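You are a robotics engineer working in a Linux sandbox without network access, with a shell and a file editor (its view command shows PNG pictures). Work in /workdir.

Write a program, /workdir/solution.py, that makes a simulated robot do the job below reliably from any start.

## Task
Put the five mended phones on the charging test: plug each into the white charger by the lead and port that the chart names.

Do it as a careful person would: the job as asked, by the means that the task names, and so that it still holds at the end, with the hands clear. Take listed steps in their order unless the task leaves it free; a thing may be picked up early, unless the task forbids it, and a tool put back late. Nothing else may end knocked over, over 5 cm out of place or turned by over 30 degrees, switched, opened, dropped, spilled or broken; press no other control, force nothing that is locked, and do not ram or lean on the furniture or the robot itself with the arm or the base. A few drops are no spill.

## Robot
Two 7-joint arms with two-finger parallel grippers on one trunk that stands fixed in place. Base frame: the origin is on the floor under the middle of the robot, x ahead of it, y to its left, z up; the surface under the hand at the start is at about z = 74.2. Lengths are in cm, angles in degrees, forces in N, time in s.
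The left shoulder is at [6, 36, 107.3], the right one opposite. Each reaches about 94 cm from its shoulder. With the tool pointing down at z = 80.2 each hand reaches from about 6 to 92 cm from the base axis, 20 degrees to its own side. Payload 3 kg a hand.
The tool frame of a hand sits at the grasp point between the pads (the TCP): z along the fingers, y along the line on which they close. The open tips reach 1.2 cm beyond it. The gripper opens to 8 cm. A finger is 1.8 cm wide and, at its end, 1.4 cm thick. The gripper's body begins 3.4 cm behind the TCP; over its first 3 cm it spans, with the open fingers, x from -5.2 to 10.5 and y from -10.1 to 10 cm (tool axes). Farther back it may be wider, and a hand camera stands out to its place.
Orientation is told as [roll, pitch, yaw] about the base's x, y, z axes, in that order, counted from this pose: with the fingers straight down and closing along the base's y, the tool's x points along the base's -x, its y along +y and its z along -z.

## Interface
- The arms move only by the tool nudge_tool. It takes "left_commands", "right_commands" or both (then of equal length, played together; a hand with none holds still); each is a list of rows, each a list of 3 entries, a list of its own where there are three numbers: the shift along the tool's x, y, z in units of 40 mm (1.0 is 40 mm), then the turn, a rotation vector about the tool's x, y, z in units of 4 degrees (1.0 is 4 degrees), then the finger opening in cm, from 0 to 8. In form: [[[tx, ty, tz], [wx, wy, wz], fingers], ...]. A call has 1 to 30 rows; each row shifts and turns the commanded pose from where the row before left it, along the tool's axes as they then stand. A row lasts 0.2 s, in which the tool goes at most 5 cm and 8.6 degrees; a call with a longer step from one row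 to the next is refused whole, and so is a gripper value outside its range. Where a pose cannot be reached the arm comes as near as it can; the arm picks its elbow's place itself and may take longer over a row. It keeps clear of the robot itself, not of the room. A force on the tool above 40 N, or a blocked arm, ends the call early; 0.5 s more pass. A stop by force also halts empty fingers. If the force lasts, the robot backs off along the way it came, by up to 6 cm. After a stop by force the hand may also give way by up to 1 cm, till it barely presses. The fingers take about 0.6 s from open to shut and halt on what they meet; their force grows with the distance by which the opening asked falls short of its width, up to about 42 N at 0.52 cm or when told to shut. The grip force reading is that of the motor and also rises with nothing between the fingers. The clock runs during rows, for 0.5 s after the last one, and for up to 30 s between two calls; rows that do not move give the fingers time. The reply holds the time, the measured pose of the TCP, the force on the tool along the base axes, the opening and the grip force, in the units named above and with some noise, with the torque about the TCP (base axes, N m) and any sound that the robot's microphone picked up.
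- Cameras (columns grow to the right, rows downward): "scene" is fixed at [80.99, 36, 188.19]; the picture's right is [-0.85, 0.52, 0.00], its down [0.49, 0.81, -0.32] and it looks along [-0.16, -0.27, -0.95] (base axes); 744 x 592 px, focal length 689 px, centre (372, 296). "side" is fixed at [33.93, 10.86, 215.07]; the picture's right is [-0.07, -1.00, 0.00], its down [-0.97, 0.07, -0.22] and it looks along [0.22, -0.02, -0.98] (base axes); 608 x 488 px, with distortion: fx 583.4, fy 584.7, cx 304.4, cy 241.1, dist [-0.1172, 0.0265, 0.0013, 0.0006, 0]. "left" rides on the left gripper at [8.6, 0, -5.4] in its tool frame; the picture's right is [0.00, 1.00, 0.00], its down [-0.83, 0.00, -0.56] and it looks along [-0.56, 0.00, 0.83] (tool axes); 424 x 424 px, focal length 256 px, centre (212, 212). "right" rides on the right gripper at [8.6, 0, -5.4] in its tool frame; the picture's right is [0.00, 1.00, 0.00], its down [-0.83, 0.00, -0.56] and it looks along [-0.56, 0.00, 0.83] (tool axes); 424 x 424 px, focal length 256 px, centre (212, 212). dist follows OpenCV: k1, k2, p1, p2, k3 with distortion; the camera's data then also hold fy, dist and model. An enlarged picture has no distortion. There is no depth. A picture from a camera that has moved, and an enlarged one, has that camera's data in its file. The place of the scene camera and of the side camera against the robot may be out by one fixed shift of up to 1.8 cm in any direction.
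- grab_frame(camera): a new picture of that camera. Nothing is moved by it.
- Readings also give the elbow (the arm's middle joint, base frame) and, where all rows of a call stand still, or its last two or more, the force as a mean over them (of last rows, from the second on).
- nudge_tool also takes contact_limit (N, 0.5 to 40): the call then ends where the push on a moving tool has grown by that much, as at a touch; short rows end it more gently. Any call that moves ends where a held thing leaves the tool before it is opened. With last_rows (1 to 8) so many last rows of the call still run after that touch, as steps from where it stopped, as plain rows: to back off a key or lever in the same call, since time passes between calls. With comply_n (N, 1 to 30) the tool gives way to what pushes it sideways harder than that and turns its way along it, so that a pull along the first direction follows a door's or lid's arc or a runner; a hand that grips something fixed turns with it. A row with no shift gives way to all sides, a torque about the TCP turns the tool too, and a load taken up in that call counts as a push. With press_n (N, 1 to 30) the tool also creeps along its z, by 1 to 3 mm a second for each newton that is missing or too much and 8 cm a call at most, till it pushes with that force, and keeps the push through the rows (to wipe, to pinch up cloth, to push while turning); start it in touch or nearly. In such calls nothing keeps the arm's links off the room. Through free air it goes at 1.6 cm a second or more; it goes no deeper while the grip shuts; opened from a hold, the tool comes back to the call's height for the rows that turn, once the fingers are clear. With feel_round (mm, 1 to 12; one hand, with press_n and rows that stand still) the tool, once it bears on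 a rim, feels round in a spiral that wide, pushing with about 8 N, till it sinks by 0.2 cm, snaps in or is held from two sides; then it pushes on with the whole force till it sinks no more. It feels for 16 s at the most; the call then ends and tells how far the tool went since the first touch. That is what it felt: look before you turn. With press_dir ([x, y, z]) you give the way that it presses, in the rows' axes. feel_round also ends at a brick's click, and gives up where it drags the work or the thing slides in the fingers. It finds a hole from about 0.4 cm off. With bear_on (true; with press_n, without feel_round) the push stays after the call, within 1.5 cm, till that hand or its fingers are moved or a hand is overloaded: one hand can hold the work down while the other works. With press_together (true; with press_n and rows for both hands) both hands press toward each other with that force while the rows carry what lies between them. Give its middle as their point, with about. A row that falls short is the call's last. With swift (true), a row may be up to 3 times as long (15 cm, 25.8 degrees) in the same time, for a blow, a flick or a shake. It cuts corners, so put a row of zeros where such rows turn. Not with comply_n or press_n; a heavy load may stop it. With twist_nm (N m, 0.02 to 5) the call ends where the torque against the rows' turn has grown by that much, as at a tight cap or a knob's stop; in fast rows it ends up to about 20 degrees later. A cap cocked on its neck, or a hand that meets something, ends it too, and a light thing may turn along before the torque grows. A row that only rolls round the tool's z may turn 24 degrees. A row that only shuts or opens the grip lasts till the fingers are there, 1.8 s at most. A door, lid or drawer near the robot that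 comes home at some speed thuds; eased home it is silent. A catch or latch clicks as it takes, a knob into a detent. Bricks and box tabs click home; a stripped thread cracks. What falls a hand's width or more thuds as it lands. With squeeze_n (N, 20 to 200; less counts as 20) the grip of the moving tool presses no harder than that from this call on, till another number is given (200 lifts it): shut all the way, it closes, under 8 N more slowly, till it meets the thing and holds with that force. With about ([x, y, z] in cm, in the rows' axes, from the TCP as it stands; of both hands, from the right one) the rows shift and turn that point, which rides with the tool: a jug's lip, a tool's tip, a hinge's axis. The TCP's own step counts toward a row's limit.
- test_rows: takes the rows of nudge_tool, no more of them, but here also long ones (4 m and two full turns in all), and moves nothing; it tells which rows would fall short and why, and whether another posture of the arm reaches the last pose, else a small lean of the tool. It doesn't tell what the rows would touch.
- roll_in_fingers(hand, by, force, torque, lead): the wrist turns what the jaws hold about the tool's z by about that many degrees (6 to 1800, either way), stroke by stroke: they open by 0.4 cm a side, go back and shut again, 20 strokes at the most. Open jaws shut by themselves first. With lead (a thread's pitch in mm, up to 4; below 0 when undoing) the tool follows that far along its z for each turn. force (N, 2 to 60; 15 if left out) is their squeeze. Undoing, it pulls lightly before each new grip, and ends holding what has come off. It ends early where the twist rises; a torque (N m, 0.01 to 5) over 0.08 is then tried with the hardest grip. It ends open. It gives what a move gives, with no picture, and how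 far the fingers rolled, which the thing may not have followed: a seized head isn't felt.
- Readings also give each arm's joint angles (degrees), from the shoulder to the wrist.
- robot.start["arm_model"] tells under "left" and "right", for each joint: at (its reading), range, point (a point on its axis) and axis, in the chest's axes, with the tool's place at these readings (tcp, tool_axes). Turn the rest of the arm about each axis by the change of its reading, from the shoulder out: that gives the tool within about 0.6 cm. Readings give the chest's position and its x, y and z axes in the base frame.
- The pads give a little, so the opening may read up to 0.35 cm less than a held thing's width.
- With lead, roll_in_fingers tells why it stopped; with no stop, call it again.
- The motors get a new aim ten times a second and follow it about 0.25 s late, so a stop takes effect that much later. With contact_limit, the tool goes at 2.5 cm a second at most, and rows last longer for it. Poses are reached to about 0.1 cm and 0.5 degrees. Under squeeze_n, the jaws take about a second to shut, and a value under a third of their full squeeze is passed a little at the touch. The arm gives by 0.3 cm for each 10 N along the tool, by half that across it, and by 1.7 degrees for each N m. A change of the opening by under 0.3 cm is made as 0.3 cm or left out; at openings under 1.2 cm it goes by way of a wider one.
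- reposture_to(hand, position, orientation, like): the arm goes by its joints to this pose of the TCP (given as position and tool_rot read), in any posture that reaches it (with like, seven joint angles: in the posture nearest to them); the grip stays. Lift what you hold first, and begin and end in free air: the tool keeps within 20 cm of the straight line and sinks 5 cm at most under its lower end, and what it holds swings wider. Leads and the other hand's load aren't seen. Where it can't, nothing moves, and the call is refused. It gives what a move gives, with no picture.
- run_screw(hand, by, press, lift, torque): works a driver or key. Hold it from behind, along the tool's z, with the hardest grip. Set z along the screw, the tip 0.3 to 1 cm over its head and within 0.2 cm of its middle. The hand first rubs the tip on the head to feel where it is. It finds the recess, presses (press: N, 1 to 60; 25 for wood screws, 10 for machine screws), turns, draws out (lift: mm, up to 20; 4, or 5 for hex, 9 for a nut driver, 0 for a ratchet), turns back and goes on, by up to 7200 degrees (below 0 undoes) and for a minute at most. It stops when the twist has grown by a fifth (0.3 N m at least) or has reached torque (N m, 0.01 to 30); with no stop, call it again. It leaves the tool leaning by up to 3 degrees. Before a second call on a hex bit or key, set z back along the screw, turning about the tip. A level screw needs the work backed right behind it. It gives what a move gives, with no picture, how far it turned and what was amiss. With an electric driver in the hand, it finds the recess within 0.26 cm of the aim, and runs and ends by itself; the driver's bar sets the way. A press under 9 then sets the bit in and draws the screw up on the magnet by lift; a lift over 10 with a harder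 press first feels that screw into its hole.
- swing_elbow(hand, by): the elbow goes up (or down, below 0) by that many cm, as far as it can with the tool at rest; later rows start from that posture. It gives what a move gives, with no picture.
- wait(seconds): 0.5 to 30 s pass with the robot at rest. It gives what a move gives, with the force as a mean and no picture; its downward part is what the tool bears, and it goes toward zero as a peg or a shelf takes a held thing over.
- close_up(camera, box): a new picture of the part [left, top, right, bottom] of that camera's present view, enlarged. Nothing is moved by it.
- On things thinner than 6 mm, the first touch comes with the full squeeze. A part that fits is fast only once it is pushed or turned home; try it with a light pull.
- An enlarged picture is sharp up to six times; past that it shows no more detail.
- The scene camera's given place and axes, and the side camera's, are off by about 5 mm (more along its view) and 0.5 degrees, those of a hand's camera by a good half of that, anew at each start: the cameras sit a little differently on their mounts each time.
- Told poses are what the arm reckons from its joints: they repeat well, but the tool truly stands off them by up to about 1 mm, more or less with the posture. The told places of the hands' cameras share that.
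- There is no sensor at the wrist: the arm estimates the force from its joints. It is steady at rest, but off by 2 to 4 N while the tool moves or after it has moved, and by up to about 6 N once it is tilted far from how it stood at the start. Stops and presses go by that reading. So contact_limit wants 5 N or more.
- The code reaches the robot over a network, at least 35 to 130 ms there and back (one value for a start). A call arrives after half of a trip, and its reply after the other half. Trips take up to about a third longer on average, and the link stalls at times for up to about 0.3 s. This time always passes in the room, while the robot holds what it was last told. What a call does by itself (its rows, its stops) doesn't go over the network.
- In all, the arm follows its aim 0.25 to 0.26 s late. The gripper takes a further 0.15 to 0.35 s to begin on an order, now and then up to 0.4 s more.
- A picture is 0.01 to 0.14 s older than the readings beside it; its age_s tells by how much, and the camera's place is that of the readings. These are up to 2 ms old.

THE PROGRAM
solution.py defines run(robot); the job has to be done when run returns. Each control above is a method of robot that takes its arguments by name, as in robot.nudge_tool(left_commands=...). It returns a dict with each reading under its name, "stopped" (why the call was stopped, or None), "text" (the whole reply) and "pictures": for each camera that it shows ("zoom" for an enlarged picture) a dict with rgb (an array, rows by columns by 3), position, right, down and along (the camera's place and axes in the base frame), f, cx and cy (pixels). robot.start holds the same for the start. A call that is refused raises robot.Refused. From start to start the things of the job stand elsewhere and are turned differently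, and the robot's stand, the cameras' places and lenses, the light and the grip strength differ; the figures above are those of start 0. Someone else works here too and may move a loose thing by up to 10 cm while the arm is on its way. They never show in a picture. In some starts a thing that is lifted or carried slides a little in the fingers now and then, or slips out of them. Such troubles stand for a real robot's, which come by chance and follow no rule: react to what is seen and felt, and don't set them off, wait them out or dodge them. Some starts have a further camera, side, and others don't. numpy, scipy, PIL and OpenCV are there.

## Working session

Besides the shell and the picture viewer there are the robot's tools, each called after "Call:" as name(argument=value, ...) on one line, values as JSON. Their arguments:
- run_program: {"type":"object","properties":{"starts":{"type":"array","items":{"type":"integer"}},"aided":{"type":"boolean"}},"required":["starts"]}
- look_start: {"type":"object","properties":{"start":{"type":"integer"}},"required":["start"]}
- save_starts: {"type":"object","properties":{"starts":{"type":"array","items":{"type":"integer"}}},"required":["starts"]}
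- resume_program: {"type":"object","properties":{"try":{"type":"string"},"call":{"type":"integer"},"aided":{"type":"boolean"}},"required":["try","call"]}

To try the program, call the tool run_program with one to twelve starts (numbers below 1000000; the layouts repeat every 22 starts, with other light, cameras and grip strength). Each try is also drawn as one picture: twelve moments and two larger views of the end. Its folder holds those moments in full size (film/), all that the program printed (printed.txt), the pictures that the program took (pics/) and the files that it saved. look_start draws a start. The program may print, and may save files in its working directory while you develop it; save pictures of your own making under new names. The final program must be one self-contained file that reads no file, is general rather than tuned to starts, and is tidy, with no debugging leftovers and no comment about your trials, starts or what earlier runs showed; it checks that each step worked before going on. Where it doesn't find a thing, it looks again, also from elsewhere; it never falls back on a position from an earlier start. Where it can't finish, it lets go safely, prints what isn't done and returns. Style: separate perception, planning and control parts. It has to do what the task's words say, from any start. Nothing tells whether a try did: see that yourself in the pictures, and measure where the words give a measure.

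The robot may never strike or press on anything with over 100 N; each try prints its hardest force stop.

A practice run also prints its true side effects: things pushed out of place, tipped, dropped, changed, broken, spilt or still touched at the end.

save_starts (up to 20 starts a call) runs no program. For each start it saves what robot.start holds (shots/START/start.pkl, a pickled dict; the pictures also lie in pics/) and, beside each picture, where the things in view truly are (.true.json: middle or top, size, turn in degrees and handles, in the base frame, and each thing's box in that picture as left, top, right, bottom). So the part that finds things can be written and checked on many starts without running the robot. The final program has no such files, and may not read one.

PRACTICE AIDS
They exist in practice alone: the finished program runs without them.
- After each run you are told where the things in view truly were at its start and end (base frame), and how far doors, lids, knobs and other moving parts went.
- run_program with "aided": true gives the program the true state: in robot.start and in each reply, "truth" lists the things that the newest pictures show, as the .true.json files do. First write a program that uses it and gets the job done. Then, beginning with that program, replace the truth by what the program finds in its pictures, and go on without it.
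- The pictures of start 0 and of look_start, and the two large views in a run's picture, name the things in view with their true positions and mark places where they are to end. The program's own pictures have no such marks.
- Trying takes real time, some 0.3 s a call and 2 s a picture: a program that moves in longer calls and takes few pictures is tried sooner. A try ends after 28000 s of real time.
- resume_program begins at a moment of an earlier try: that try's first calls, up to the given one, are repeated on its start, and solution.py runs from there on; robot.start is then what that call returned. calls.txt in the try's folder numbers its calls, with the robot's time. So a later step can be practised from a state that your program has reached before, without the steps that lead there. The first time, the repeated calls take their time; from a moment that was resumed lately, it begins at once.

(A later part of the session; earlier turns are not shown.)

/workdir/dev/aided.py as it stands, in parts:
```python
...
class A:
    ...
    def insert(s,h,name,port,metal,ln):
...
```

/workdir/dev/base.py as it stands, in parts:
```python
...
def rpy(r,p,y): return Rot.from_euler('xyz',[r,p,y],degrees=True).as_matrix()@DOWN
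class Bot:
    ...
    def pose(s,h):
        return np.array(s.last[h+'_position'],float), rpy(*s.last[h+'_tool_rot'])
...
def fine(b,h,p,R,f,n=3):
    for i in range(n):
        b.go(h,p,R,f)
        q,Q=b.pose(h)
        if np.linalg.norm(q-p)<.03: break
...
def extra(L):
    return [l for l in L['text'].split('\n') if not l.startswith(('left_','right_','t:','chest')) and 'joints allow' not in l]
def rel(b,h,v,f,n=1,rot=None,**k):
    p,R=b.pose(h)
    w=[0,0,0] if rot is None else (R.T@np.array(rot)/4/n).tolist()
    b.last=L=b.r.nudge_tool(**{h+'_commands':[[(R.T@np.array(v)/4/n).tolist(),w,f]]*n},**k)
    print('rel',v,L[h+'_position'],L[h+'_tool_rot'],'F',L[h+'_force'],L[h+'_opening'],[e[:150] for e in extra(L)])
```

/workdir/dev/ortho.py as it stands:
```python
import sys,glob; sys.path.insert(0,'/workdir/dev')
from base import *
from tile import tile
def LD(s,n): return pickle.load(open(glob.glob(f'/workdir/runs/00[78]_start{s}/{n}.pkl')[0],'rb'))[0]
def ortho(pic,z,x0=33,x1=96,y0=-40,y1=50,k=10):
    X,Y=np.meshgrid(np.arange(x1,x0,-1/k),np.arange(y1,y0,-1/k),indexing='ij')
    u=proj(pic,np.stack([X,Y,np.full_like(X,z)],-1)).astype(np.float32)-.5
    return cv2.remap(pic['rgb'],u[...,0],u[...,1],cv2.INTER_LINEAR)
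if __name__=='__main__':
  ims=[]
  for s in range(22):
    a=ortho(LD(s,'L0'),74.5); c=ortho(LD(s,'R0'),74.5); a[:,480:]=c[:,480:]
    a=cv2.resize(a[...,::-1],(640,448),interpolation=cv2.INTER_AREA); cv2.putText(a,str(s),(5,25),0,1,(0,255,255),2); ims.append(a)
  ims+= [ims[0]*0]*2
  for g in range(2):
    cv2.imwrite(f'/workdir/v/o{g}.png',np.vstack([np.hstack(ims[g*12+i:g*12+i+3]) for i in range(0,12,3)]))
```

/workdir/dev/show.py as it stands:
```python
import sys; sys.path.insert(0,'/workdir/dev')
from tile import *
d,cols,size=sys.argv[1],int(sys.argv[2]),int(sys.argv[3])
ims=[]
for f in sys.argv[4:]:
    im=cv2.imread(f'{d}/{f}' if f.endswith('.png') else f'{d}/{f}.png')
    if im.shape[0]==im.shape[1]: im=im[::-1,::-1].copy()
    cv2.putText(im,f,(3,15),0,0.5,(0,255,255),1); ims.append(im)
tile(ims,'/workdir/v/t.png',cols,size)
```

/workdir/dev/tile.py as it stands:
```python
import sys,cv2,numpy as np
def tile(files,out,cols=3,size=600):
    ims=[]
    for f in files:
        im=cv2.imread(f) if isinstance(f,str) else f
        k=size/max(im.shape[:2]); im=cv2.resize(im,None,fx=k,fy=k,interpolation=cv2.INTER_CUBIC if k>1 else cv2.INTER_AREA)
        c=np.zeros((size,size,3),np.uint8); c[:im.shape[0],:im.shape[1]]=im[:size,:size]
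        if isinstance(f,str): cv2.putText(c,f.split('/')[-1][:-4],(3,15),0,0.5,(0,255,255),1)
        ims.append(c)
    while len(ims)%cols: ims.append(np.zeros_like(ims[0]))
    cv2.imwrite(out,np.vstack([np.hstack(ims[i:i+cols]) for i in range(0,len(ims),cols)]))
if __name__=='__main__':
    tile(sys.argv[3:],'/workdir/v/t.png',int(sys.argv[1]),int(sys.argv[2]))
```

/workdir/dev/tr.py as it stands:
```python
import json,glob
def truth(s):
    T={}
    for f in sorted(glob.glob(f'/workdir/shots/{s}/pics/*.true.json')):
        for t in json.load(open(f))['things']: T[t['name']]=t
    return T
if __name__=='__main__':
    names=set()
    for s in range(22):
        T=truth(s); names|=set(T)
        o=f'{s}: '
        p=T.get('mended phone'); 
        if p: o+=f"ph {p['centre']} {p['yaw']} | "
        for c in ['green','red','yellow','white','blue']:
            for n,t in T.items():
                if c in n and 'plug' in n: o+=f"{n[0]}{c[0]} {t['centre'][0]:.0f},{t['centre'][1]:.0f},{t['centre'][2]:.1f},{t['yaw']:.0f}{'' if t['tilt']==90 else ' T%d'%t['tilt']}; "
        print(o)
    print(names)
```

Call:
run_program(starts=[0], aided=true)

```text
start 0: the program ran to its end; ended at 25 s after 23 calls; force stops 0; side effects: none; picture: runs/013_start0/film.png
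truly, at the start (base frame, cm): green lead middle [62.8, 32.6, 74.4]; large green plug middle [57.3, 23.7, 74.6], turned 160.0 degrees; oval green plug middle [61.4, 22.2, 74.5], turned 160.0 degrees; red lead middle [52.2, 26.8, 74.3]; large red plug middle [47.1, 17.6, 74.4], turned 164.0 degrees; small red plug middle [51.4, 16.4, 74.3], turned 163.0 degrees; yellow lead middle [63.4, -1.0, 74.4]; large yellow plug middle [60.8, 9.1, 74.6], turned 2.0 degrees; oval yellow plug middle [65.2, 9.2, 74.5], turned 2.0 degrees; white lead middle [59.3, -20.2, 74.4]; large white plug middle [56.7, -10.0, 74.6], turned 1.0 degrees; small white plug middle [61.1, -10.0, 74.5], turned 1.0 degrees; blue lead middle [56.1, -15.0, 74.5]; large blue plug middle [55.2, -4.7, 74.6], turned -7.0 degrees; oval blue plug middle [59.6, -5.1, 74.5], turned -7.0 degrees; mended phone middle [82.5, -6.2, 80.0], turned -90.0 degrees
truly, at the end (base frame, cm): green lead middle [62.8, 32.6, 74.4]; large green plug middle [57.3, 23.7, 74.6], turned 160.0 degrees; oval green plug middle [61.4, 22.2, 74.5], turned 160.0 degrees; red lead middle [52.2, 26.8, 74.3]; large red plug middle [47.1, 17.6, 74.4], turned 164.0 degrees; small red plug middle [51.4, 16.4, 74.3], turned 163.0 degrees; yellow lead middle [63.4, -1.0, 74.4]; large yellow plug middle [60.8, 9.1, 74.6], turned 2.0 degrees; oval yellow plug middle [65.2, 9.2, 74.5], turned 2.0 degrees; white lead middle [59.3, -20.2, 74.4]; large white plug middle [56.7, -10.0, 74.6], turned 1.0 degrees; small white plug middle [61.1, -10.0, 74.5], turned 1.0 degrees; blue lead middle [56.1, -15.0, 74.5]; large blue plug middle [55.2, -4.7, 74.6], turned -7.0 degrees; oval blue plug middle [59.6, -5.1, 74.5], turned -7.0 degrees;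 main board middle [62.5, -34.3, 75.6], turned -90.0 degrees
would fall short': 'row 7 (row 7: the arm would meet the other arm; short by 0.8 cm and 2.0 degrees; another posture of the arm reaches the last pose)', 'truth': [{'name': 'green lead', 'centre': [62.8, 32.6, 74.4], 'corners': [[66.3, 38.2, 74.4], [63.3, 39.0, 74.4], [58.1, 26.0, 74.6], [62.2, 24.3, 74.5]], 'top_z': 74.6}, {'name': 'large green plug', 'centre': [57.3, 23.7, 74.6], 'size': [1.6, 0.8, 3.3], 'yaw': 160.0, 'tilt': 90, 'foot_top_z': [74.2, 75.0]}, {'name': 'oval green plug', 'centre': [61.4, 22.2, 74.5], 'size': [1.2, 0.7, 2.8], 'yaw': 160.0, 'tilt': 90, 'foot_top_z': [74.2, 74.9]}, {'name': 'red lead', 'centre': [52.2, 26.8, 74.3], 'corners': [[55.4, 32.5, 74.4], [52.4, 33.3, 74.3], [47.8, 20.0, 74.4], [52.0, 18.5, 74.3]], 'top_z': 74.4}, {'name': 'large red plug', 'centre': [47.1, 17.6, 74.4], 'size': [1.6, 0.8, 3.3], 'yaw': 164.0, 'tilt': 90, 'foot_top_z': [74.0, 74.8]}, {'name': 'small red plug', 'centre': [51.4, 16.4, 74.3], 'size': [1.2, 0.7, 2.7], 'yaw': 163.0, 'tilt': 90, 'foot_top_z': [74.0, 74.7]}, {'name': 'yellow lead', 'centre': [63.4, -1.0, 74.4], 'corners': [[65.1, -7.4, 74.4], [65.3, 7.0, 74.5], [60.9, 6.7, 74.6], [62.0, -7.4, 74.4]], 'top_z': 74.6}, {'name': 'large yellow plug', 'centre': [60.8, 9.1, 74.6], 'size': [1.6, 0.8, 3.3], 'yaw': 2.0, 'tilt': 90, 'foot_top_z': [74.2, 75.0]}, {'name': 'oval yellow plug', 'centre': [65.2, 9.2, 74.5], 'size': [1.2, 0.7, 2.8], 'yaw': 2.0, 'tilt': 90, 'foot_top_z': [74.2, 74.9]}, {'name': 'white lead', 'centre': [59.3, -20.2, 74.4], 'corners': [[61.1, -26.6, 74.4], [61.1, -12.2, 74.5], [56.7, -12.5, 74.6], [57.9, -26.5, 74.4]], 'top_z': 74.6}, {'name': 'large white plug', 'centre': [56.7, -10.0, 74.6], 'size': [1.6, 0.8, 3.3], 'yaw': 1.0, 'tilt':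 90, 'foot_top_z': [74.2, 75.0]}, {'name': 'small white plug', 'centre': [61.1, -10.0, 74.5], 'size': [1.2, 0.7, 2.7], 'yaw': 1.0, 'tilt': 90, 'foot_top_z': [74.2, 74.9]}, {'name': 'blue lead', 'centre': [56.1, -15.0, 74.5], 'corners': [[59.3, -7.3, 74.5], [54.9, -7.1, 74.6], [53.7, -21.1, 74.5], [56.8, -21.5, 74.7]], 'top_z': 74.7}, {'name': 'large blue plug', 'centre': [55.2, -4.7, 74.6], 'size': [1.6, 0.8, 3.3], 'yaw': -7.0, 'tilt': 90, 'foot_top_z': [74.2, 75.0]}, {'name': 'oval blue plug', 'centre': [59.6, -5.1, 74.5], 'size': [1.2, 0.7, 2.8], 'yaw': -7.0, 'tilt': 90, 'foot_top_z': [74.2, 74.9]}, {'name': 'main board', 'centre': [62.5, -34.3, 75.6], 'size': [5.0, 9.7, 0.4], 'yaw': -90.0, 'tilt': 0, 'foot_top_z': [75.4, 75.8]}], 'pictures': {}}
```

```bash
cd /workdir && cut -c1-330 runs/013_start0/printed.txt | grep -v snap; python - <<'E'
import sys; sys.path.insert(0,'dev')
from tile import *
ims=[cv2.imread(f'runs/013_start0/{c}{k}.png') for c in('side','scene') for k in range(4)]
print([i.shape for i in ims])
cv2.imwrite('v/t.png',np.vstack([np.hstack([cv2.resize(i,(480,480)) for i in ims[:4]]),np.hstack([cv2.resize(i,(480,480)) for i in ims[4:]])]))
E
```

```text
go right [ 35 -36 105] -> [35.06, -36.04, 105.08] [0.0, 0.0, 0.0] F [-1.2, -0.8, -1.4] open 8.02 0.1 None t 3.2 [] 0.8s
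go left [ 62  20 125] -> [62.06, 20.09, 124.99] [-132.6, -89.8, 132.4] F [1.7, 0.3, -0.7] open 2.55 0.0 None t 8.1 [] 1.5s
grip 2.55 0.2 None
go left [ 62  20 125] -> [61.98, 20.07, 125.01] [90.0, 0.1, -89.8] F [1.0, -0.8, -1.4] open 2.55 0.1 None t 12.9 [] 1.0s
grip 2.55 0.0 None
go left [ 62  20 125] -> [62.02, 19.99, 124.99] [90.0, -0.1, -89.8] F [1.7, -0.6, -1.5] open 7.94 0.0 None t 15.9 [] 0.4s
grip 7.94 0.0 None
go left [ 62  20 125] -> [62.05, 19.97, 125.04] [-89.8, 0.1, 89.9] F [1.0, -1.1, -1.2] open 2.47 0.0 None t 22.9 [] 1.5s
grip 2.47 0.1 None
left [42.85, -5.16, 80] 118 left hand would fall short: row 7 (row 7: joint 2, 7 at its end (1 is at the shoulder); short by 7.0 cm and 12.0 degrees; another posture of the arm reaches the last pose) {'stopped': None, 'left hand would fall short': 'row 7 (row 7: joint 2, 7 at its end (1 is at the shoulder); short by 7.0 cm and 1
left [42.85, -5.16, 80] 90 every row is in reach {'stopped': None, 'every row is in reach': '', 'truth': [{'name': 'green lead', 'centre': [62.8, 32.6, 74.4], 'corners': [[66.3, 38.2, 74.4], [63.3, 39.0, 74.4], [58.1, 26.0, 74.6], [62.2, 24.3, 74.5]], 'top_z': 74.6}, {'name': 'large green plug', 'centre': [57.3, 23.7, 74.6], 'si
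left [42.85, -5.16, 80] -90 every row is in reach {'stopped': None, 'every row is in reach': '', 'truth': [{'name': 'green lead', 'centre': [62.8, 32.6, 74.4], 'corners': [[66.3, 38.2, 74.4], [63.3, 39.0, 74.4], [58.1, 26.0, 74.6], [62.2, 24.3, 74.5]], 'top_z': 74.6}, {'name': 'large green plug', 'centre': [57.3, 23.7, 74.6], 's
right [42.85, -5.16, 80] 118 every row is in reach {'stopped': None, 'every row is in reach': '', 'truth': [{'name': 'green lead', 'centre': [62.8, 32.6, 74.4], 'corners': [[66.3, 38.2, 74.4], [63.3, 39.0, 74.4], [58.1, 26.0, 74.6], [62.2, 24.3, 74.5]], 'top_z': 74.6}, {'name': 'large green plug', 'centre': [57.3, 23.7, 74.6], '
right [42.85, -5.16, 80] 90 every row is in reach {'stopped': None, 'every row is in reach': '', 'truth': [{'name': 'green lead', 'centre': [62.8, 32.6, 74.4], 'corners': [[66.3, 38.2, 74.4], [63.3, 39.0, 74.4], [58.1, 26.0, 74.6], [62.2, 24.3, 74.5]], 'top_z': 74.6}, {'name': 'large green plug', 'centre': [57.3, 23.7, 74.6], 's
right [42.85, -5.16, 80] -90 right hand would fall short: row 7 (row 7: the arm would meet the other arm; short by 0.8 cm and 2.0 degrees; another posture of the arm reaches the last pose) {'stopped': None, 'right hand would fall short': 'row 7 (row 7: the arm would meet the other arm; short by 0.8 cm and 2.0 degrees; another po
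[(486, 608, 3), (486, 608, 3), (486, 608, 3), (486, 608, 3), (592, 744, 3), (592, 744, 3), (592, 744, 3), (592, 744, 3)]
```

View /workdir/v/t.png

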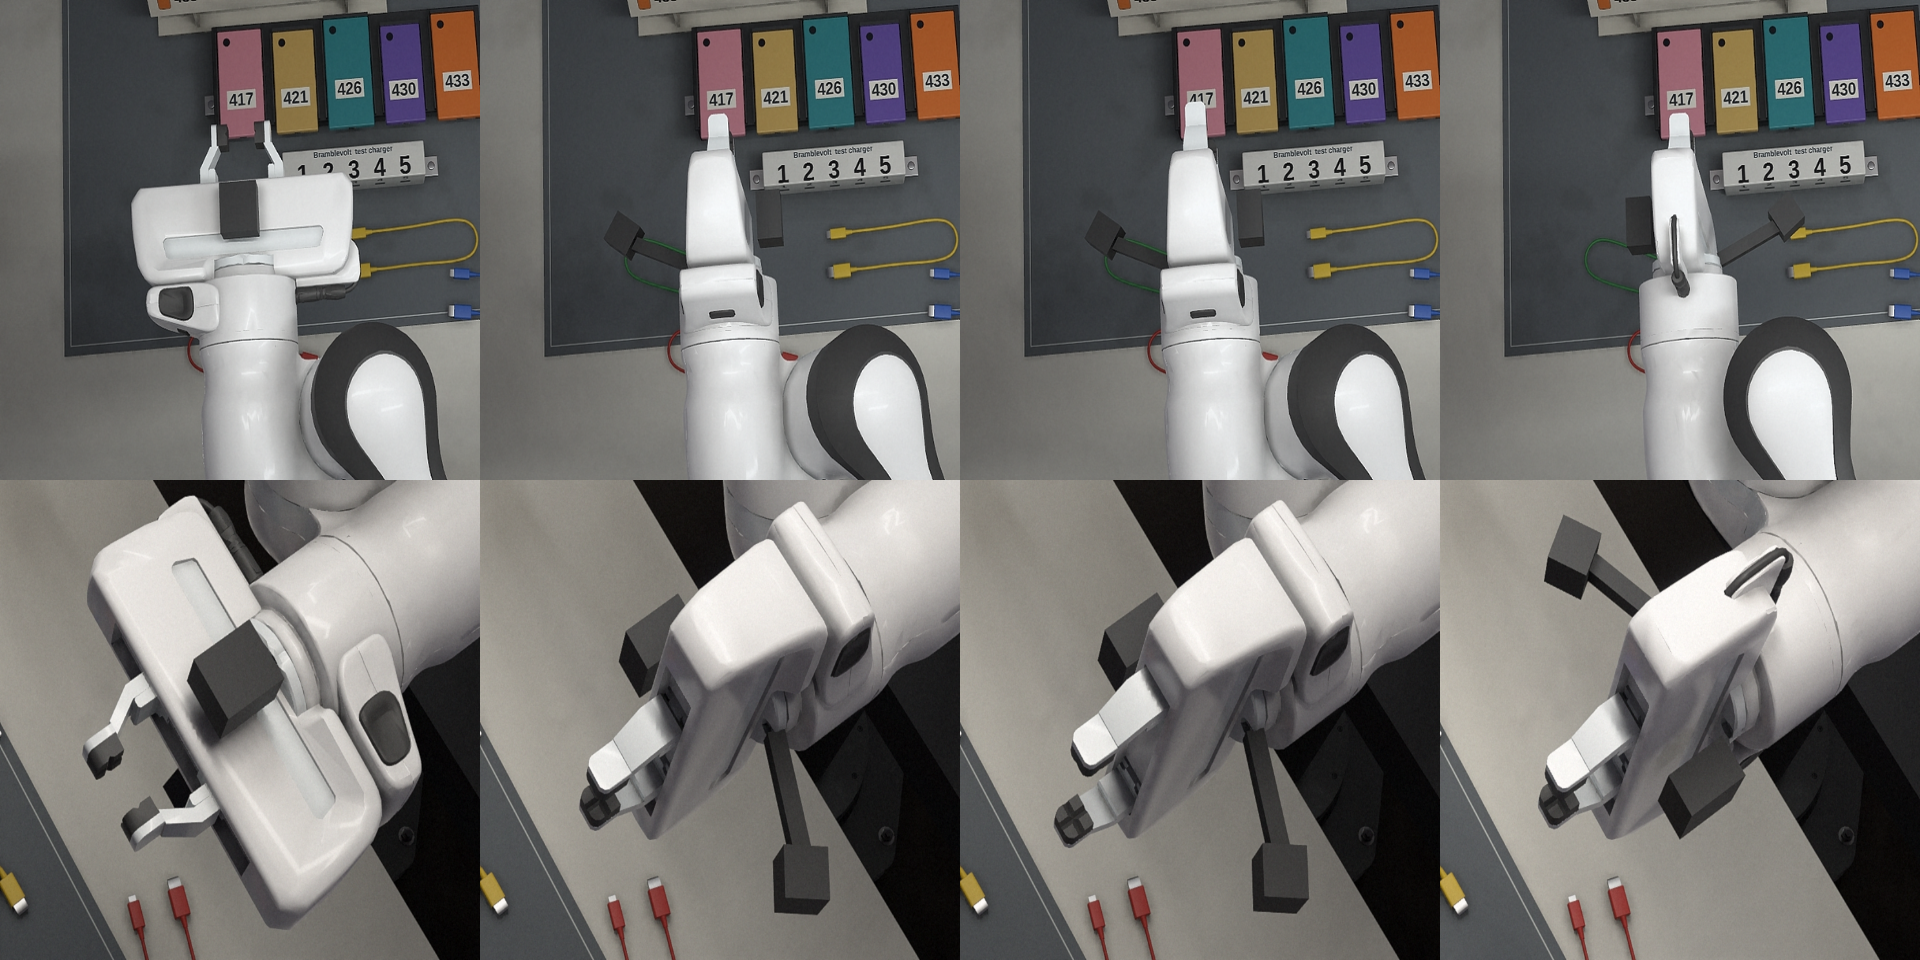

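```bash
cd /workdir && ls runs/012_start12 | grep -E "small|oval_green" | grep png | tr '\n' ' '; python dev/show.py runs/012_start12 4 420 052_topz_small_white_plug 053_hov_small_white_plug 054_grip_small_white_plug 056_held_small_white_plug $(ls runs/012_start12 | grep -E "(topz|hov|grip|held)_small_red.*png"); grep -n -B3 -A3 "17[0-9]\.[0-9]" runs/012_start12/calls.txt | cut -c1-150 | head -40
```

```text
052_topz_small_white_plug.png 053_hov_small_white_plug.png 054_grip_small_white_plug.png 056_held_small_white_plug.png 057_pre_small_white_plug.png 058_in_small_white_plug.png 059_after_small_white_plug.png 098_topz_small_red_plug.png 099_hov_small_red_plug.png 100_grip_small_red_plug.png 102_held_small_red_plug.png 103_pre_small_red_plug.png 104_in_small_red_plug.png 105_after_small_red_plug.png 118_topz_oval_green_plug.png 119_hov_oval_green_plug.png 120_grip_oval_green_plug.png 122_held_oval_green_plug.png 123_pre_oval_green_plug.png 124_in_oval_green_plug.png 125_after_oval_green_plug.png 167-167 168.1 s nudge_tool
168-168 168.2 s close_up
169-169 169.6 s nudge_tool
170:170 171.5 s nudge_tool
171:171 172.4 s nudge_tool
172:172 172.5 s grab_frame
173:173 172.6 s close_up
174:174 173.3 s nudge_tool
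175:175 174.1 s nudge_tool
176:176 174.1 s close_up
177:177 176.6 s nudge_tool
178:178 176.6 s close_up
179:179 177.9 s nudge_tool
180:180 179.3 s nudge_tool
181:181 179.3 s close_up
182-182 180.9 s nudge_tool
183-183 180.9 s grab_frame
184-184 181.7 s nudge_tool
```

View /workdir/v/t.png

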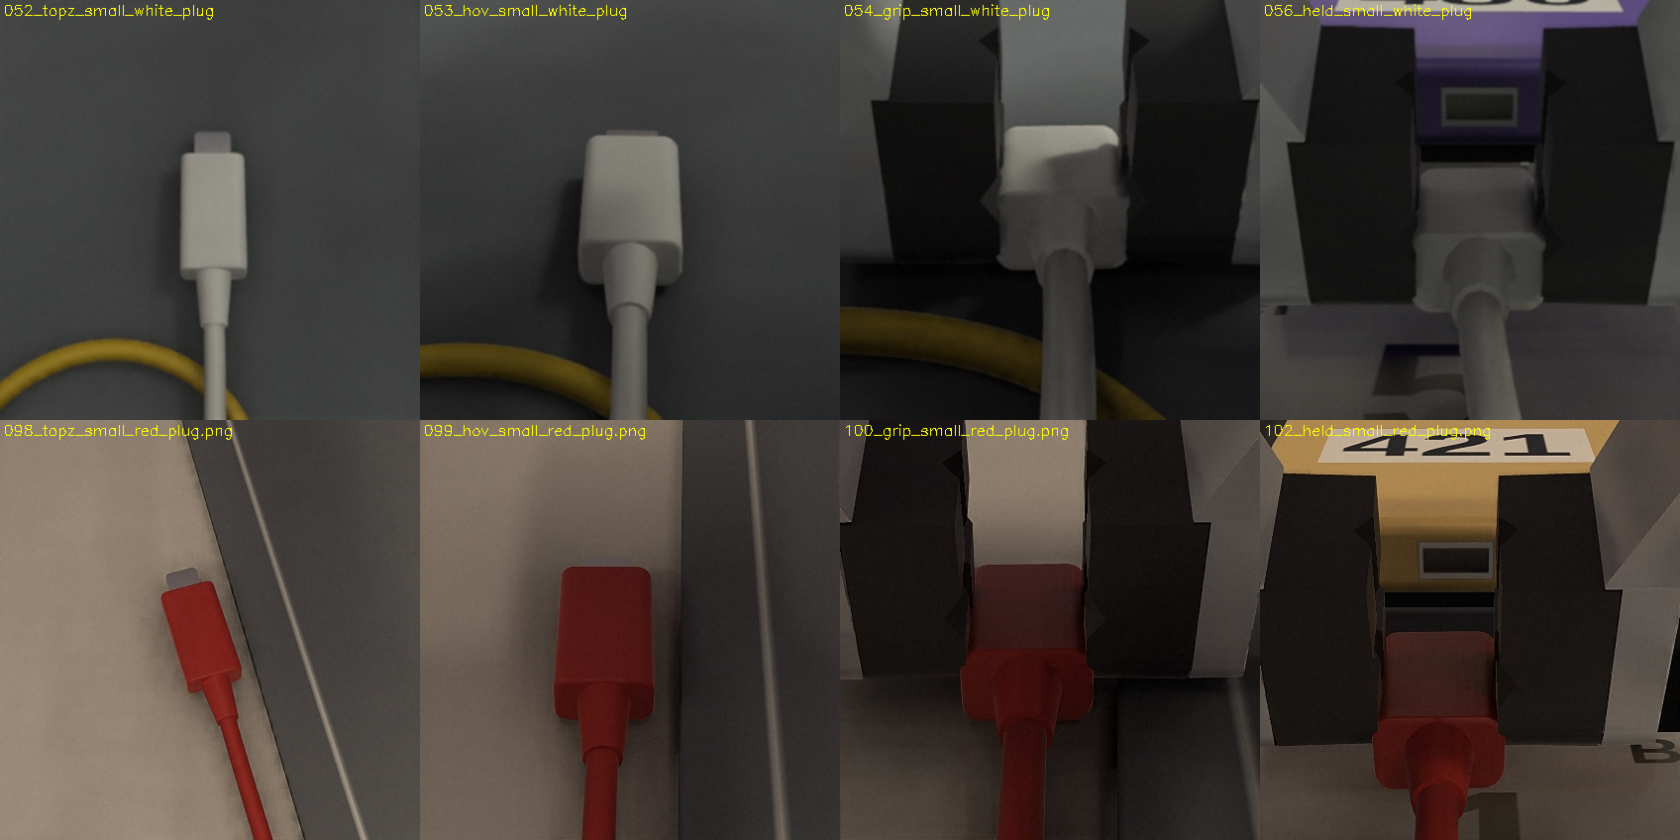

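```bash
cd /workdir
cat dev/base.py > solution.py; cat >> solution.py <<'E'
def T(b,name):
    for t in b.r.grab_frame(camera='right')['truth']:
        if t['name']==name: return (t['centre'],t['yaw'],t['tilt'])
def run(robot):
    b=Bot(robot); h='right'; n='small white plug'
    print(T(b,n), b.pose(h)[0], b.last[h+'_tool_rot'])
    rel(b,h,[1.2,0,0],0,n=10,contact_limit=30); print(T(b,n))
    rel(b,h,[1.4,0,0],0,n=10,contact_limit=38); print(T(b,n))
    rel(b,h,[-1.5,0,0],0,n=6); print(T(b,n))
    for pit in (-19,-15,-12):
        fine(b,h,np.array([68.65,-8.6,81.05]),rpy(0,pit,0),0,2); print('PRE',T(b,n))
        rel(b,h,[2.05,0,0],0,n=14,contact_limit=25); print('IN',T(b,n))
        rel(b,h,[-1.6,0,0],0,n=6); print(T(b,n))
E
```

```text
(no output)
```

Call:
resume_program(try="runs/012_start12", call=178, aided=true)

```text
start 12: the program ran to its end; ended at 203 s after 27 calls; force stops 3, the hardest at 44 N; side effects: ct white lead b is still touched; picture: runs/014_start12/film.png
truly, at the start (base frame, cm): green lead middle [68.6, 28.9, 74.4]; large green plug middle [67.8, 18.5, 74.6], turned -172.0 degrees; oval green plug middle [72.2, 19.1, 74.5], turned -172.0 degrees; red lead middle [43.3, 12.2, 74.2]; large red plug middle [41.6, 1.8, 74.4], turned -177.0 degrees; small red plug middle [46.0, 2.1, 74.3], turned -177.0 degrees; yellow lead middle [57.4, 2.9, 74.4]; large yellow plug middle [58.0, 13.4, 74.6], turned -16.0 degrees; oval yellow plug middle [62.3, 12.1, 74.5], turned -16.0 degrees; white lead middle [60.1, -30.3, 74.4]; large white plug middle [53.7, -22.1, 74.6], turned 26.0 degrees; small white plug middle [57.7, -20.2, 74.5], turned 26.0 degrees; blue lead middle [67.9, -27.9, 74.4]; large blue plug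 middle [64.2, -18.1, 74.6], turned 8.0 degrees; oval blue plug middle [68.6, -17.5, 74.5], turned 8.0 degrees; mended phone middle [77.5, -16.2, 80.0], turned -90.0 degrees
truly, at the end (base frame, cm): green lead middle [68.6, 28.9, 74.4]; large green plug middle [67.8, 18.5, 74.6], turned -172.0 degrees; oval green plug middle [72.2, 19.1, 74.5], turned -172.0 degrees; red lead middle [43.3, 12.2, 74.2]; large red plug middle [41.6, 1.8, 74.4], turned -177.0 degrees; small red plug middle [46.0, 2.1, 74.3], turned -177.0 degrees; yellow lead middle [52.7, -9.2, 74.4]; large yellow plug middle [42.5, -4.5, 74.4], turned 28.0 degrees; oval yellow plug middle [57.2, 3.6, 74.5], turned -14.0 degrees; white lead middle [58.3, -11.4, 76.6]; large white plug middle [64.7, -8.2, 76.4], turned -90.0 degrees; small white plug middle [69.3, -8.6, 80.1], turned -90.0 degrees; blue lead middle [67.9, -27.9, 74.4]; large blue plug middle [64.2, -18.1, 74.6], turned 8.0 degrees; oval blue plug middle [68.6, -17.5, 74.5], turned 8.0 degrees; mended phone middle [76.0, -8.6, 80.1], turned -90.0 degrees
([70.0, -8.6, 80.0], -90.0, 93) [69.16 -8.58 80.98] [-0.2, -18.7, -0.1]
rel [1.2, 0, 0] [69.56, -8.56, 80.96] [-0.5, -18.6, 0.1] F [-21.3, -5.0, 3.9] 1.1 ['stops so far: 2, the hardest at 40 N']
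([70.4, -8.5, 80.0], -90.0, 93)
rel [1.4, 0, 0] [70.0, -8.64, 80.85] [-0.8, -17.8, 0.3] F [-4.4, -2.7, 3.6] 1.1 ['stops so far: 3, the hardest at 44 N', 'stopped in row 10 (right hand): the force on the tool passed its limit at 44 N (the readings are from after the stop); the commanded pose is now the m']
([70.4, -8.6, 80.0], -90.0, 95)
rel [-1.5, 0, 0] [68.66, -8.53, 80.8] [-0.7, -18.0, 0.3] F [1.6, -1.3, 1.5] 1.1 ['stops so far: 3, the hardest at 44 N']
([69.0, -8.5, 80.0], -90.0, 96)
go right [68.65 -8.6  81.05] -> [68.56, -8.65, 80.98] [-0.1, -18.9, 0.1] F [-0.1, -0.8, -1.1] open 1.1 40.8 None t 184.4 [] 1.1s
go right [68.65 -8.6  81.05] -> [68.71, -8.56, 81.04] [-0.1, -18.9, 0.0] F [0.9, -0.1, -0.5] open 1.1 40.8 None t 185.2 [] 0.8s
PRE ([69.1, -8.6, 80.2], -90.0, 96)
rel [2.05, 0, 0] [70.03, -8.57, 80.83] [-0.1, -18.3, 0.1] F [-20.8, -5.6, -0.4] 1.1 ['stops so far: 3, the hardest at 44 N']
IN ([70.4, -8.5, 80.0], -90.0, 96)
rel [-1.6, 0, 0] [69.23, -8.56, 81.01] [0.1, -19.0, -0.1] F [1.3, -0.4, -0.2] 1.1 ['stops so far: 3, the hardest at 44 N']
([69.6, -8.5, 80.2], -90.0, 97)
go right [68.65 -8.6  81.05] -> [68.61, -8.58, 81.05] [-0.1, -14.8, 0.1] F [1.6, -0.4, -1.0] open 1.1 41.2 None t 191.1 [] 1.2s
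go right [68.65 -8.6  81.05] -> [68.63, -8.58, 81.07] [-0.1, -14.9, 0.1] F [1.6, -0.4, -0.9] open 1.1 41.0 None t 191.9 [] 0.6s
PRE ([68.9, -8.6, 80.2], -90.0, 92)
rel [2.05, 0, 0] [70.07, -8.57, 80.91] [0.0, -14.6, 0.1] F [-17.4, -4.2, 1.1] 1.1 ['stops so far: 3, the hardest at 44 N']
IN ([70.4, -8.6, 80.1], -90.0, 92)
rel [-1.6, 0, 0] [69.08, -8.62, 81.04] [0.2, -15.3, 0.0] F [0.7, 0.2, 0.0] 1.1 ['stops so far: 3, the hardest at 44 N']
([69.4, -8.6, 80.2], -90.0, 93)
go right [68.65 -8.6  81.05] -> [68.66, -8.62, 81.04] [-0.2, -11.8, -0.4] F [0.6, -0.3, 0.1] open 1.1 41.3 None t 197.9 [] 0.9s
PRE ([68.9, -8.6, 80.2], -90.0, 89)
rel [2.05, 0, 0] [70.13, -8.59, 81.02] [-0.4, -11.3, -0.3] F [-15.9, -5.4, 3.1] 1.1 ['stops so far: 3, the hardest at 44 N']
IN ([70.4, -8.6, 80.1], -90.0, 89)
rel [-1.6, 0, 0] [69.06, -8.59, 81.0] [-0.2, -11.8, -0.3] F [1.2, 0.5, -0.6] 1.1 ['stops so far: 3, the hardest at 44 N']
([69.3, -8.6, 80.1], -90.0, 89)
```

```bash
cd /workdir
grep -E " (14[0-2]|15[1-4])\.[0-9] s" runs/012_start12/calls.txt | cut -c1-100
cat dev/base.py > solution.py; cat >> solution.py <<'E'
import io,contextlib
def Q(f,*a,**k):
    with contextlib.redirect_stdout(io.StringIO()): return f(*a,**k)
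def T(b,name):
    for t in b.r.grab_frame(camera='right')['truth']:
        if t['name']==name: return (t['centre'],t['yaw'],t['tilt'])
def st(b,h): 
    L=b.last; return '%s F%s %s'%(L[h+'_position'],L[h+'_force'],'SNAP' if 'snap' in L['text'] else '')
def run(robot):
    b=Bot(robot); h='right'; n='large white plug'; R=rpy(0,-15,0)
    print(T(b,n), b.pose(h)[0], b.last[h+'_tool_rot'])
    P=np.array([62.95,-8.27,77.38])
    for dy,dz in [(0,0),(.08,0),(-.08,0),(.16,0),(-.16,0),(0,.08),(0,-.08),(0,.16),(0,-.16)]:
        Q(fine,b,h,P+[0,dy,dz],R,0,3); p0=b.pose(h)[0]
        Q(rel,b,h,[2.0,0,0],0,n=14,contact_limit=22); print('plain',dy,dz,np.round(p0-P,2),st(b,h),T(b,n))
        Q(b.go,h,[62.6,*b.pose(h)[0][1:]],R,0,step=.4); Q(b.go,h,[62.5,*b.pose(h)[0][1:]],R,0,step=.4)
    for dy,dz in [(0,0),(.2,0),(0,.2),(-.2,-.2),(.3,.2)]:
        Q(fine,b,h,P+[0,dy,dz],R,0,3); p0=b.pose(h)[0]; t=b.last['t']
        d=(b.pose(h)[1].T@[1,0,0]).tolist()
        b.last=robot.nudge_tool(right_commands=[[[0,0,0],[0,0,0],0]]*5,press_n=25,press_dir=d,feel_round=4)
        print('feel',dy,dz,np.round(p0-P,2),st(b,h),T(b,n),'%.1f'%(b.last['t']-t),[e[:200] for e in extra(b.last) if 'so far' not in e])
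        Q(b.go,h,[62.6,*b.pose(h)[0][1:]],R,0,step=.4); Q(b.go,h,[62.5,*b.pose(h)[0][1:]],R,0,step=.4)
E
```

```text
135 140.1 s nudge_tool
136 140.1 s grab_frame
137 140.2 s close_up
138 140.9 s nudge_tool
139 141.7 s nudge_tool
140 141.7 s close_up
151 151.7 s nudge_tool
152 151.7 s close_up
```

Call:
resume_program(try="runs/012_start12", call=140, aided=true)

```text
start 12: the program ran to its end; ended at 248 s after 96 calls; force stops 2, the hardest at 40 N; side effects: ct white lead a is still touched; picture: runs/015_start12/film.png
truly, at the start (base frame, cm): green lead middle [68.6, 28.9, 74.4]; large green plug middle [67.8, 18.5, 74.6], turned -172.0 degrees; oval green plug middle [72.2, 19.1, 74.5], turned -172.0 degrees; red lead middle [43.3, 12.2, 74.2]; large red plug middle [41.6, 1.8, 74.4], turned -177.0 degrees; small red plug middle [46.0, 2.1, 74.3], turned -177.0 degrees; yellow lead middle [57.4, 2.9, 74.4]; large yellow plug middle [58.0, 13.4, 74.6], turned -16.0 degrees; oval yellow plug middle [62.3, 12.1, 74.5], turned -16.0 degrees; white lead middle [60.1, -30.3, 74.4]; large white plug middle [53.7, -22.1, 74.6], turned 26.0 degrees; small white plug middle [57.7, -20.2, 74.5], turned 26.0 degrees; blue lead middle [67.9, -27.9, 74.4]; large blue plug middle [64.2, -18.1, 74.6], turned 8.0 degrees; oval blue plug middle [68.6, -17.5, 74.5], turned 8.0 degrees; mended phone middle [77.5, -16.2, 80.0], turned -90.0 degrees
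truly, at the end (base frame, cm): green lead middle [68.6, 28.9, 74.4]; large green plug middle [67.8, 18.5, 74.6], turned -172.0 degrees; oval green plug middle [72.2, 19.1, 74.5], turned -172.0 degrees; red lead middle [43.3, 12.2, 74.2]; large red plug middle [41.6, 1.8, 74.4], turned -177.0 degrees; small red plug middle [46.0, 2.1, 74.3], turned -177.0 degrees; yellow lead middle [52.7, -9.2, 74.4]; large yellow plug middle [42.5, -4.5, 74.4], turned 28.0 degrees; oval yellow plug middle [57.2, 3.6, 74.5], turned -14.0 degrees; white lead middle [51.6, -9.0, 74.8]; large white plug middle [63.0, -8.2, 76.4], turned -90.0 degrees; small white plug middle [57.4, -18.5, 74.6], turned -136.0 degrees; blue lead middle [67.9, -27.9, 74.4]; large blue plug middle [64.2, -18.1, 74.6], turned 8.0 degrees; oval blue plug middle [68.6, -17.5, 74.5], turned 8.0 degrees; mended phone middle [77.0, -8.6, 80.1], turned -90.0 degrees
1, -8.2, 76.4], -90.0, 90)
plain 0.08 0 [-0.03  0.14 -0.1 ] [63.27, -8.16, 77.39] F[0.1, -1.1, 0.9]  ([63.9, -8.1, 76.3], -90.0, 92)
plain -0.08 0 [-0.01 -0.1  -0.01] [63.45, -8.23, 77.4] F[-5.8, -1.2, 3.2]  ([64.1, -8.2, 76.3], -90.0, 92)
plain 0.16 0 [-0.09  0.2  -0.08] [63.22, -8.05, 77.37] F[-0.8, -0.8, 0.8]  ([63.8, -8.0, 76.3], -90.0, 92)
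plain -0.16 0 [ 0.07 -0.18  0.03] [63.25, -8.35, 77.41] F[-0.5, 0.4, -0.1]  ([63.9, -8.3, 76.3], -91.0, 92)
plain 0 0.08 [0.01 0.08 0.09] [63.52, -8.22, 77.43] F[-1.1, -0.9, 1.5]  ([64.1, -8.2, 76.4], -90.0, 91)
plain 0 -0.08 [-0.06  0.02 -0.14] [63.45, -8.26, 77.33] F[-1.7, -0.8, 2.4]  ([64.1, -8.2, 76.3], -91.0, 94)
plain 0 0.16 [-0.01 -0.01  0.16] [64.18, -8.22, 77.47] F[-1.0, -1.0, -0.9] SNAP ([64.8, -8.2, 76.4], -90.0, 91)
plain 0 -0.16 [ 0.02  0.03 -0.17] [63.27, -8.24, 77.2] F[0.5, 0.3, 0.8]  ([63.8, -8.2, 76.1], -90.0, 91)
feel 0 0 [-0.03  0.   -0.02] [64.25, -8.22, 77.54] F[-0.1, 0.0, -0.6] SNAP ([64.8, -8.2, 76.4], -90.0, 89) 5.5 ['the right tool went since the first touch: [0.79, -0.02, 0.11]', 'heard: snap', 'stopped in row 5 (right hand): it sank and bears again, or is held from two sides; the commanded pose is now the measured one']
feel 0.2 0 [-0.05  0.16 -0.02] [64.22, -8.24, 77.51] F[-1.1, -0.7, 0.0] SNAP ([64.8, -8.2, 76.4], -90.0, 89) 3.8 ['the right tool went since the first touch: [0.95, -0.14, 0.09]', 'heard: snap', 'stopped in row 5 (right hand): it sank and bears again, or is held from two sides; the commanded pose is now the measured one']
feel 0 0.2 [0.07 0.01 0.3 ] [64.26, -8.25, 77.57] F[0.1, -0.6, -0.2] SNAP ([64.7, -8.2, 76.4], -90.0, 88) 4.6 ['the right tool went since the first touch: [0.96, 0.01, -0.08]', 'heard: snap', 'stopped in row 5 (right hand): it sank and bears again, or is held from two sides; the commanded pose is now the measured one']
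feel -0.2 -0.2 [-0.02 -0.17 -0.28] [64.25, -8.26, 77.52] F[-2.5, -0.7, -0.2] SNAP ([64.8, -8.2, 76.4], -90.0, 89) 5.9 ['the right tool went since the first touch: [0.96, 0.22, 0.45]', 'heard: snap', 'stopped in row 5 (right hand): it sank and bears again, or is held from two sides; the commanded pose is now the measured one']
feel 0.3 0.2 [0.04 0.32 0.21] [64.28, -8.23, 77.56] F[-1.0, 0.2, -1.6] SNAP ([64.8, -8.2, 76.4], -90.0, 88) 5.9 ['the right tool went since the first touch: [0.97, -0.3, 0.0]', 'heard: snap', 'stopped in row 5 (right hand): it sank and bears again, or is held from two sides; the commanded pose is now the measured one']
```

```bash
cd /workdir
cat dev/base.py > solution.py; cat >> solution.py <<'E'
import io,contextlib
def Q(f,*a,**k):
    with contextlib.redirect_stdout(io.StringIO()): return f(*a,**k)
def T(b,name):
    tr=b.r.grab_frame(camera='right')['truth']
    return [(t['centre'],t['yaw'],t['tilt']) for t in tr if t['name']==name or t['name']=='mended phone']
def st(b,h): 
    L=b.last; return '%s F%s %s'%(L[h+'_position'],L[h+'_force'],'SNAP' if 'snap' in L['text'] else '')
def run(robot):
    b=Bot(robot); h='right'; n='small white plug'; R=rpy(0,-16,0)
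    P=np.array([68.65,-8.6,81.03])
    for dy,dz,pn in [(.25,.15,22),(-.25,-.15,22),(0,.3,22),(0,-.3,22),(.35,0,22),(0,0,22)]:
        Q(fine,b,h,P+[0,dy,dz],R,0,3); p0=b.pose(h)[0]; t=b.last['t']
        d=(b.pose(h)[1].T@[1,0,0]).tolist()
        b.last=robot.nudge_tool(right_commands=[[[0,0,0],[0,0,0],0]]*5,press_n=pn,press_dir=d,feel_round=4)
        print('feel',dy,dz,np.round(p0-P,2),st(b,h),T(b,n),'%.1f'%(b.last['t']-t),[e[:90].replace('the right tool went since the first touch','') for e in extra(b.last) if 'so far' not in e and 'snap' not in e])
        Q(b.go,h,[67.0,*b.pose(h)[0][1:]],R,0,step=.4); Q(b.go,h,P+[-2,1.2,0],R,0,step=1); Q(b.go,h,P+[1.2,1.2,0],R,0,step=.3,contact_limit=12); Q(b.go,h,P+[0,1.2,0],R,0)
E
```

```text
(no output)
```

Call:
resume_program(try="runs/012_start12", call=176, aided=true)

```text
start 12: the program ran to its end; ended at 316 s after 54 calls; force stops 0; side effects: ct white lead b is still touched; picture: runs/016_start12/film.png
truly, at the start (base frame, cm): green lead middle [68.6, 28.9, 74.4]; large green plug middle [67.8, 18.5, 74.6], turned -172.0 degrees; oval green plug middle [72.2, 19.1, 74.5], turned -172.0 degrees; red lead middle [43.3, 12.2, 74.2]; large red plug middle [41.6, 1.8, 74.4], turned -177.0 degrees; small red plug middle [46.0, 2.1, 74.3], turned -177.0 degrees; yellow lead middle [57.4, 2.9, 74.4]; large yellow plug middle [58.0, 13.4, 74.6], turned -16.0 degrees; oval yellow plug middle [62.3, 12.1, 74.5], turned -16.0 degrees; white lead middle [60.1, -30.3, 74.4]; large white plug middle [53.7, -22.1, 74.6], turned 26.0 degrees; small white plug middle [57.7, -20.2, 74.5], turned 26.0 degrees; blue lead middle [67.9, -27.9, 74.4]; large blue plug middle [64.2, -18.1, 74.6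], turned 8.0 degrees; oval blue plug middle [68.6, -17.5, 74.5], turned 8.0 degrees; mended phone middle [77.5, -16.2, 80.0], turned -90.0 degrees
truly, at the end (base frame, cm): green lead middle [68.6, 28.9, 74.4]; large green plug middle [67.8, 18.5, 74.6], turned -172.0 degrees; oval green plug middle [72.2, 19.1, 74.5], turned -172.0 degrees; red lead middle [43.3, 12.2, 74.2]; large red plug middle [41.6, 1.8, 74.4], turned -177.0 degrees; small red plug middle [46.0, 2.1, 74.3], turned -177.0 degrees; yellow lead middle [52.8, -9.2, 74.4]; large yellow plug middle [42.4, -4.4, 74.4], turned 29.0 degrees; oval yellow plug middle [57.1, 3.6, 74.5], turned -13.0 degrees; white lead middle [58.1, -11.1, 76.2]; large white plug middle [64.3, -8.2, 76.3], turned -91.0 degrees; small white plug middle [69.3, -8.4, 80.1], turned -92.0 degrees; blue lead middle [67.9, -27.9, 74.4]; large blue plug middle [64.2, -18.1, 74.6], turned 8.0 degrees; oval blue plug middle [68.6, -17.5, 74.5], turned 8.0 degrees; mended phone middle [76.0, -8.6, 80.3], turned -91.0 degrees
feel 0.25 0.15 [0.02 0.28 0.2 ] [69.68, -8.66, 81.0] F[-0.3, -1.0, -0.6] SNAP [([70.4, -8.6, 80.1], -90.0, 92), ([77.0, -8.6, 80.1], -90.0, 0)] 13.6 [': [0.6, -0.39, -0.12]', 'stopped in row 5 (right hand): it sank and bears again, or is held from two sides; the com']
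feel -0.25 -0.15 [-0.04  0.08 -0.11] [69.65, -8.69, 81.27] F[-9.1, 0.7, -0.2]  [([70.4, -8.6, 80.5], -89.0, 97), ([77.0, -8.6, 80.4], -90.0, 2)] 18.2 [': [0.06, -0.14, 0.37]']
feel 0 0.3 [0.04 0.03 0.39] [69.54, -9.37, 81.46] F[-8.0, 1.1, -0.1]  [([70.3, -9.4, 80.6], -90.0, 97), ([77.0, -9.2, 80.7], -88.0, 7)] 15.7 [': [0.28, -0.87, 0.17]']
feel 0 -0.3 [ 0.08 -0.04 -0.28] [69.68, -8.82, 81.84] F[-9.5, 2.1, -0.1]  [([70.4, -8.8, 81.0], -90.0, 98), ([77.0, -8.7, 80.8], -89.0, 7)] 16.2 [': [0.14, -0.13, 1.06]']
feel 0.35 0 [-0.08  0.31  0.  ] [69.64, -9.28, 81.51] F[-8.1, 2.0, -0.8]  [([70.3, -9.3, 80.8], -90.0, 101), ([77.0, -9.1, 80.8], -88.0, 3)] 15.8 [': [0.08, -0.98, 0.49]']
feel 0 0 [-0.03  0.08  0.06] [69.71, -8.63, 80.88] F[-11.8, -0.7, -0.5]  [([70.4, -8.6, 80.2], -90.0, 100), ([77.0, -8.6, 80.4], -90.0, 4)] 17.8 [': [0.38, -0.18, -0.15]']
```

View /workdir/runs/016_start12/film.png

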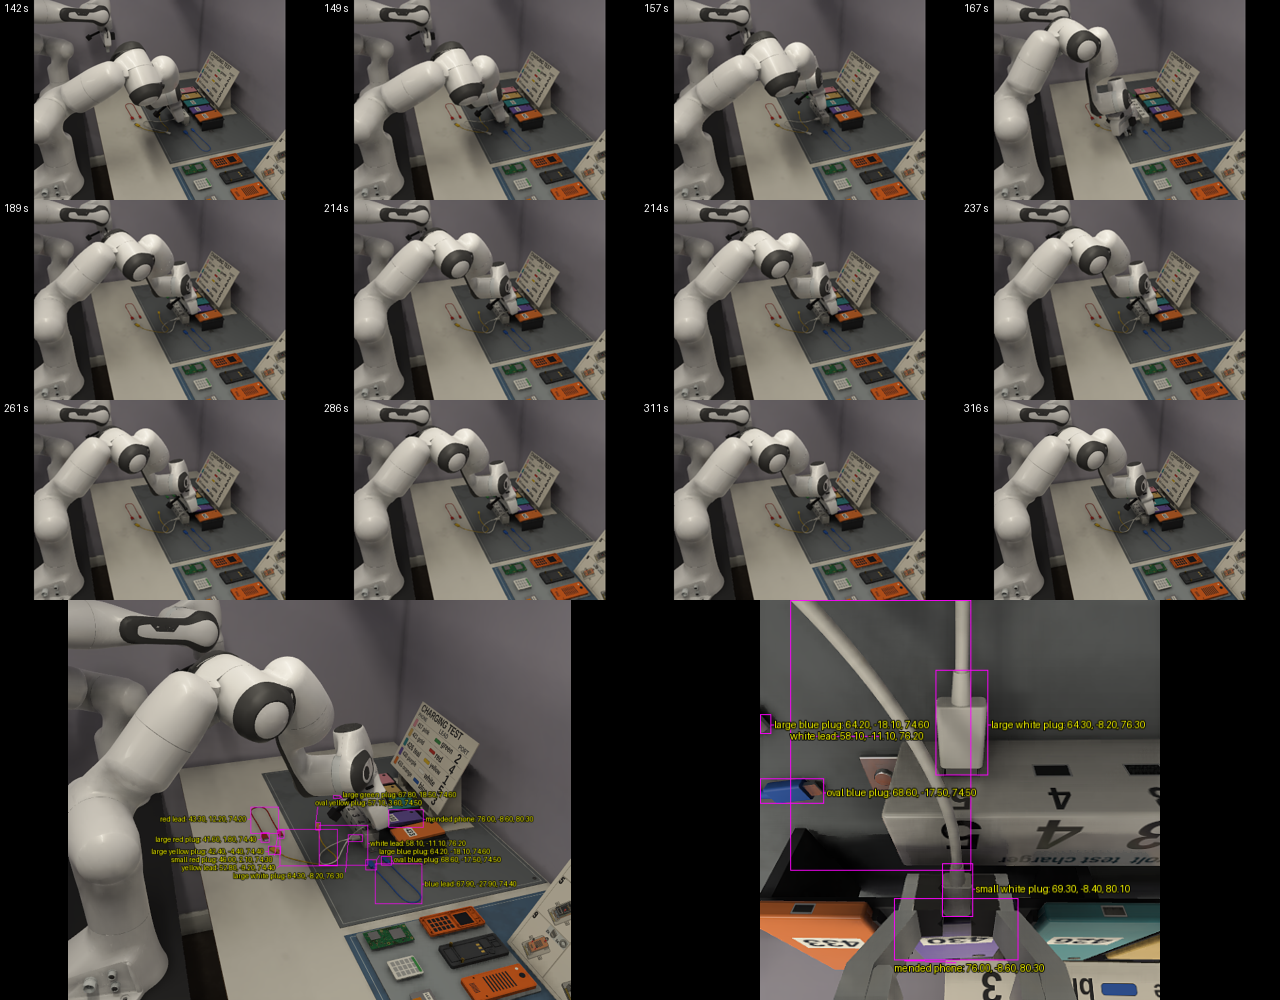

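```bash
cd /workdir
cat > dev/ww.py <<'E'
from ortho import *
from tr import truth
ims=[]
for s in [1,3,7,9,13,15,18,19,20,21,2,4]:
    T=truth(s); c=np.array(T['large white plug']['centre'])
    a=ortho(LD(s,'R0'),74.5,c[0]-8,c[0]+12,c[1]-20,c[1]+5,16)
    a=np.ascontiguousarray(a[...,::-1]); cv2.putText(a,str(s),(5,25),0,1,(0,255,255),2); ims.append(a[:320,:400])
cv2.imwrite('/workdir/v/t.png',np.vstack([np.hstack(ims[i:i+4]) for i in range(0,12,4)]))
E
cd dev && python ww.py
```

```text
(no output)
```

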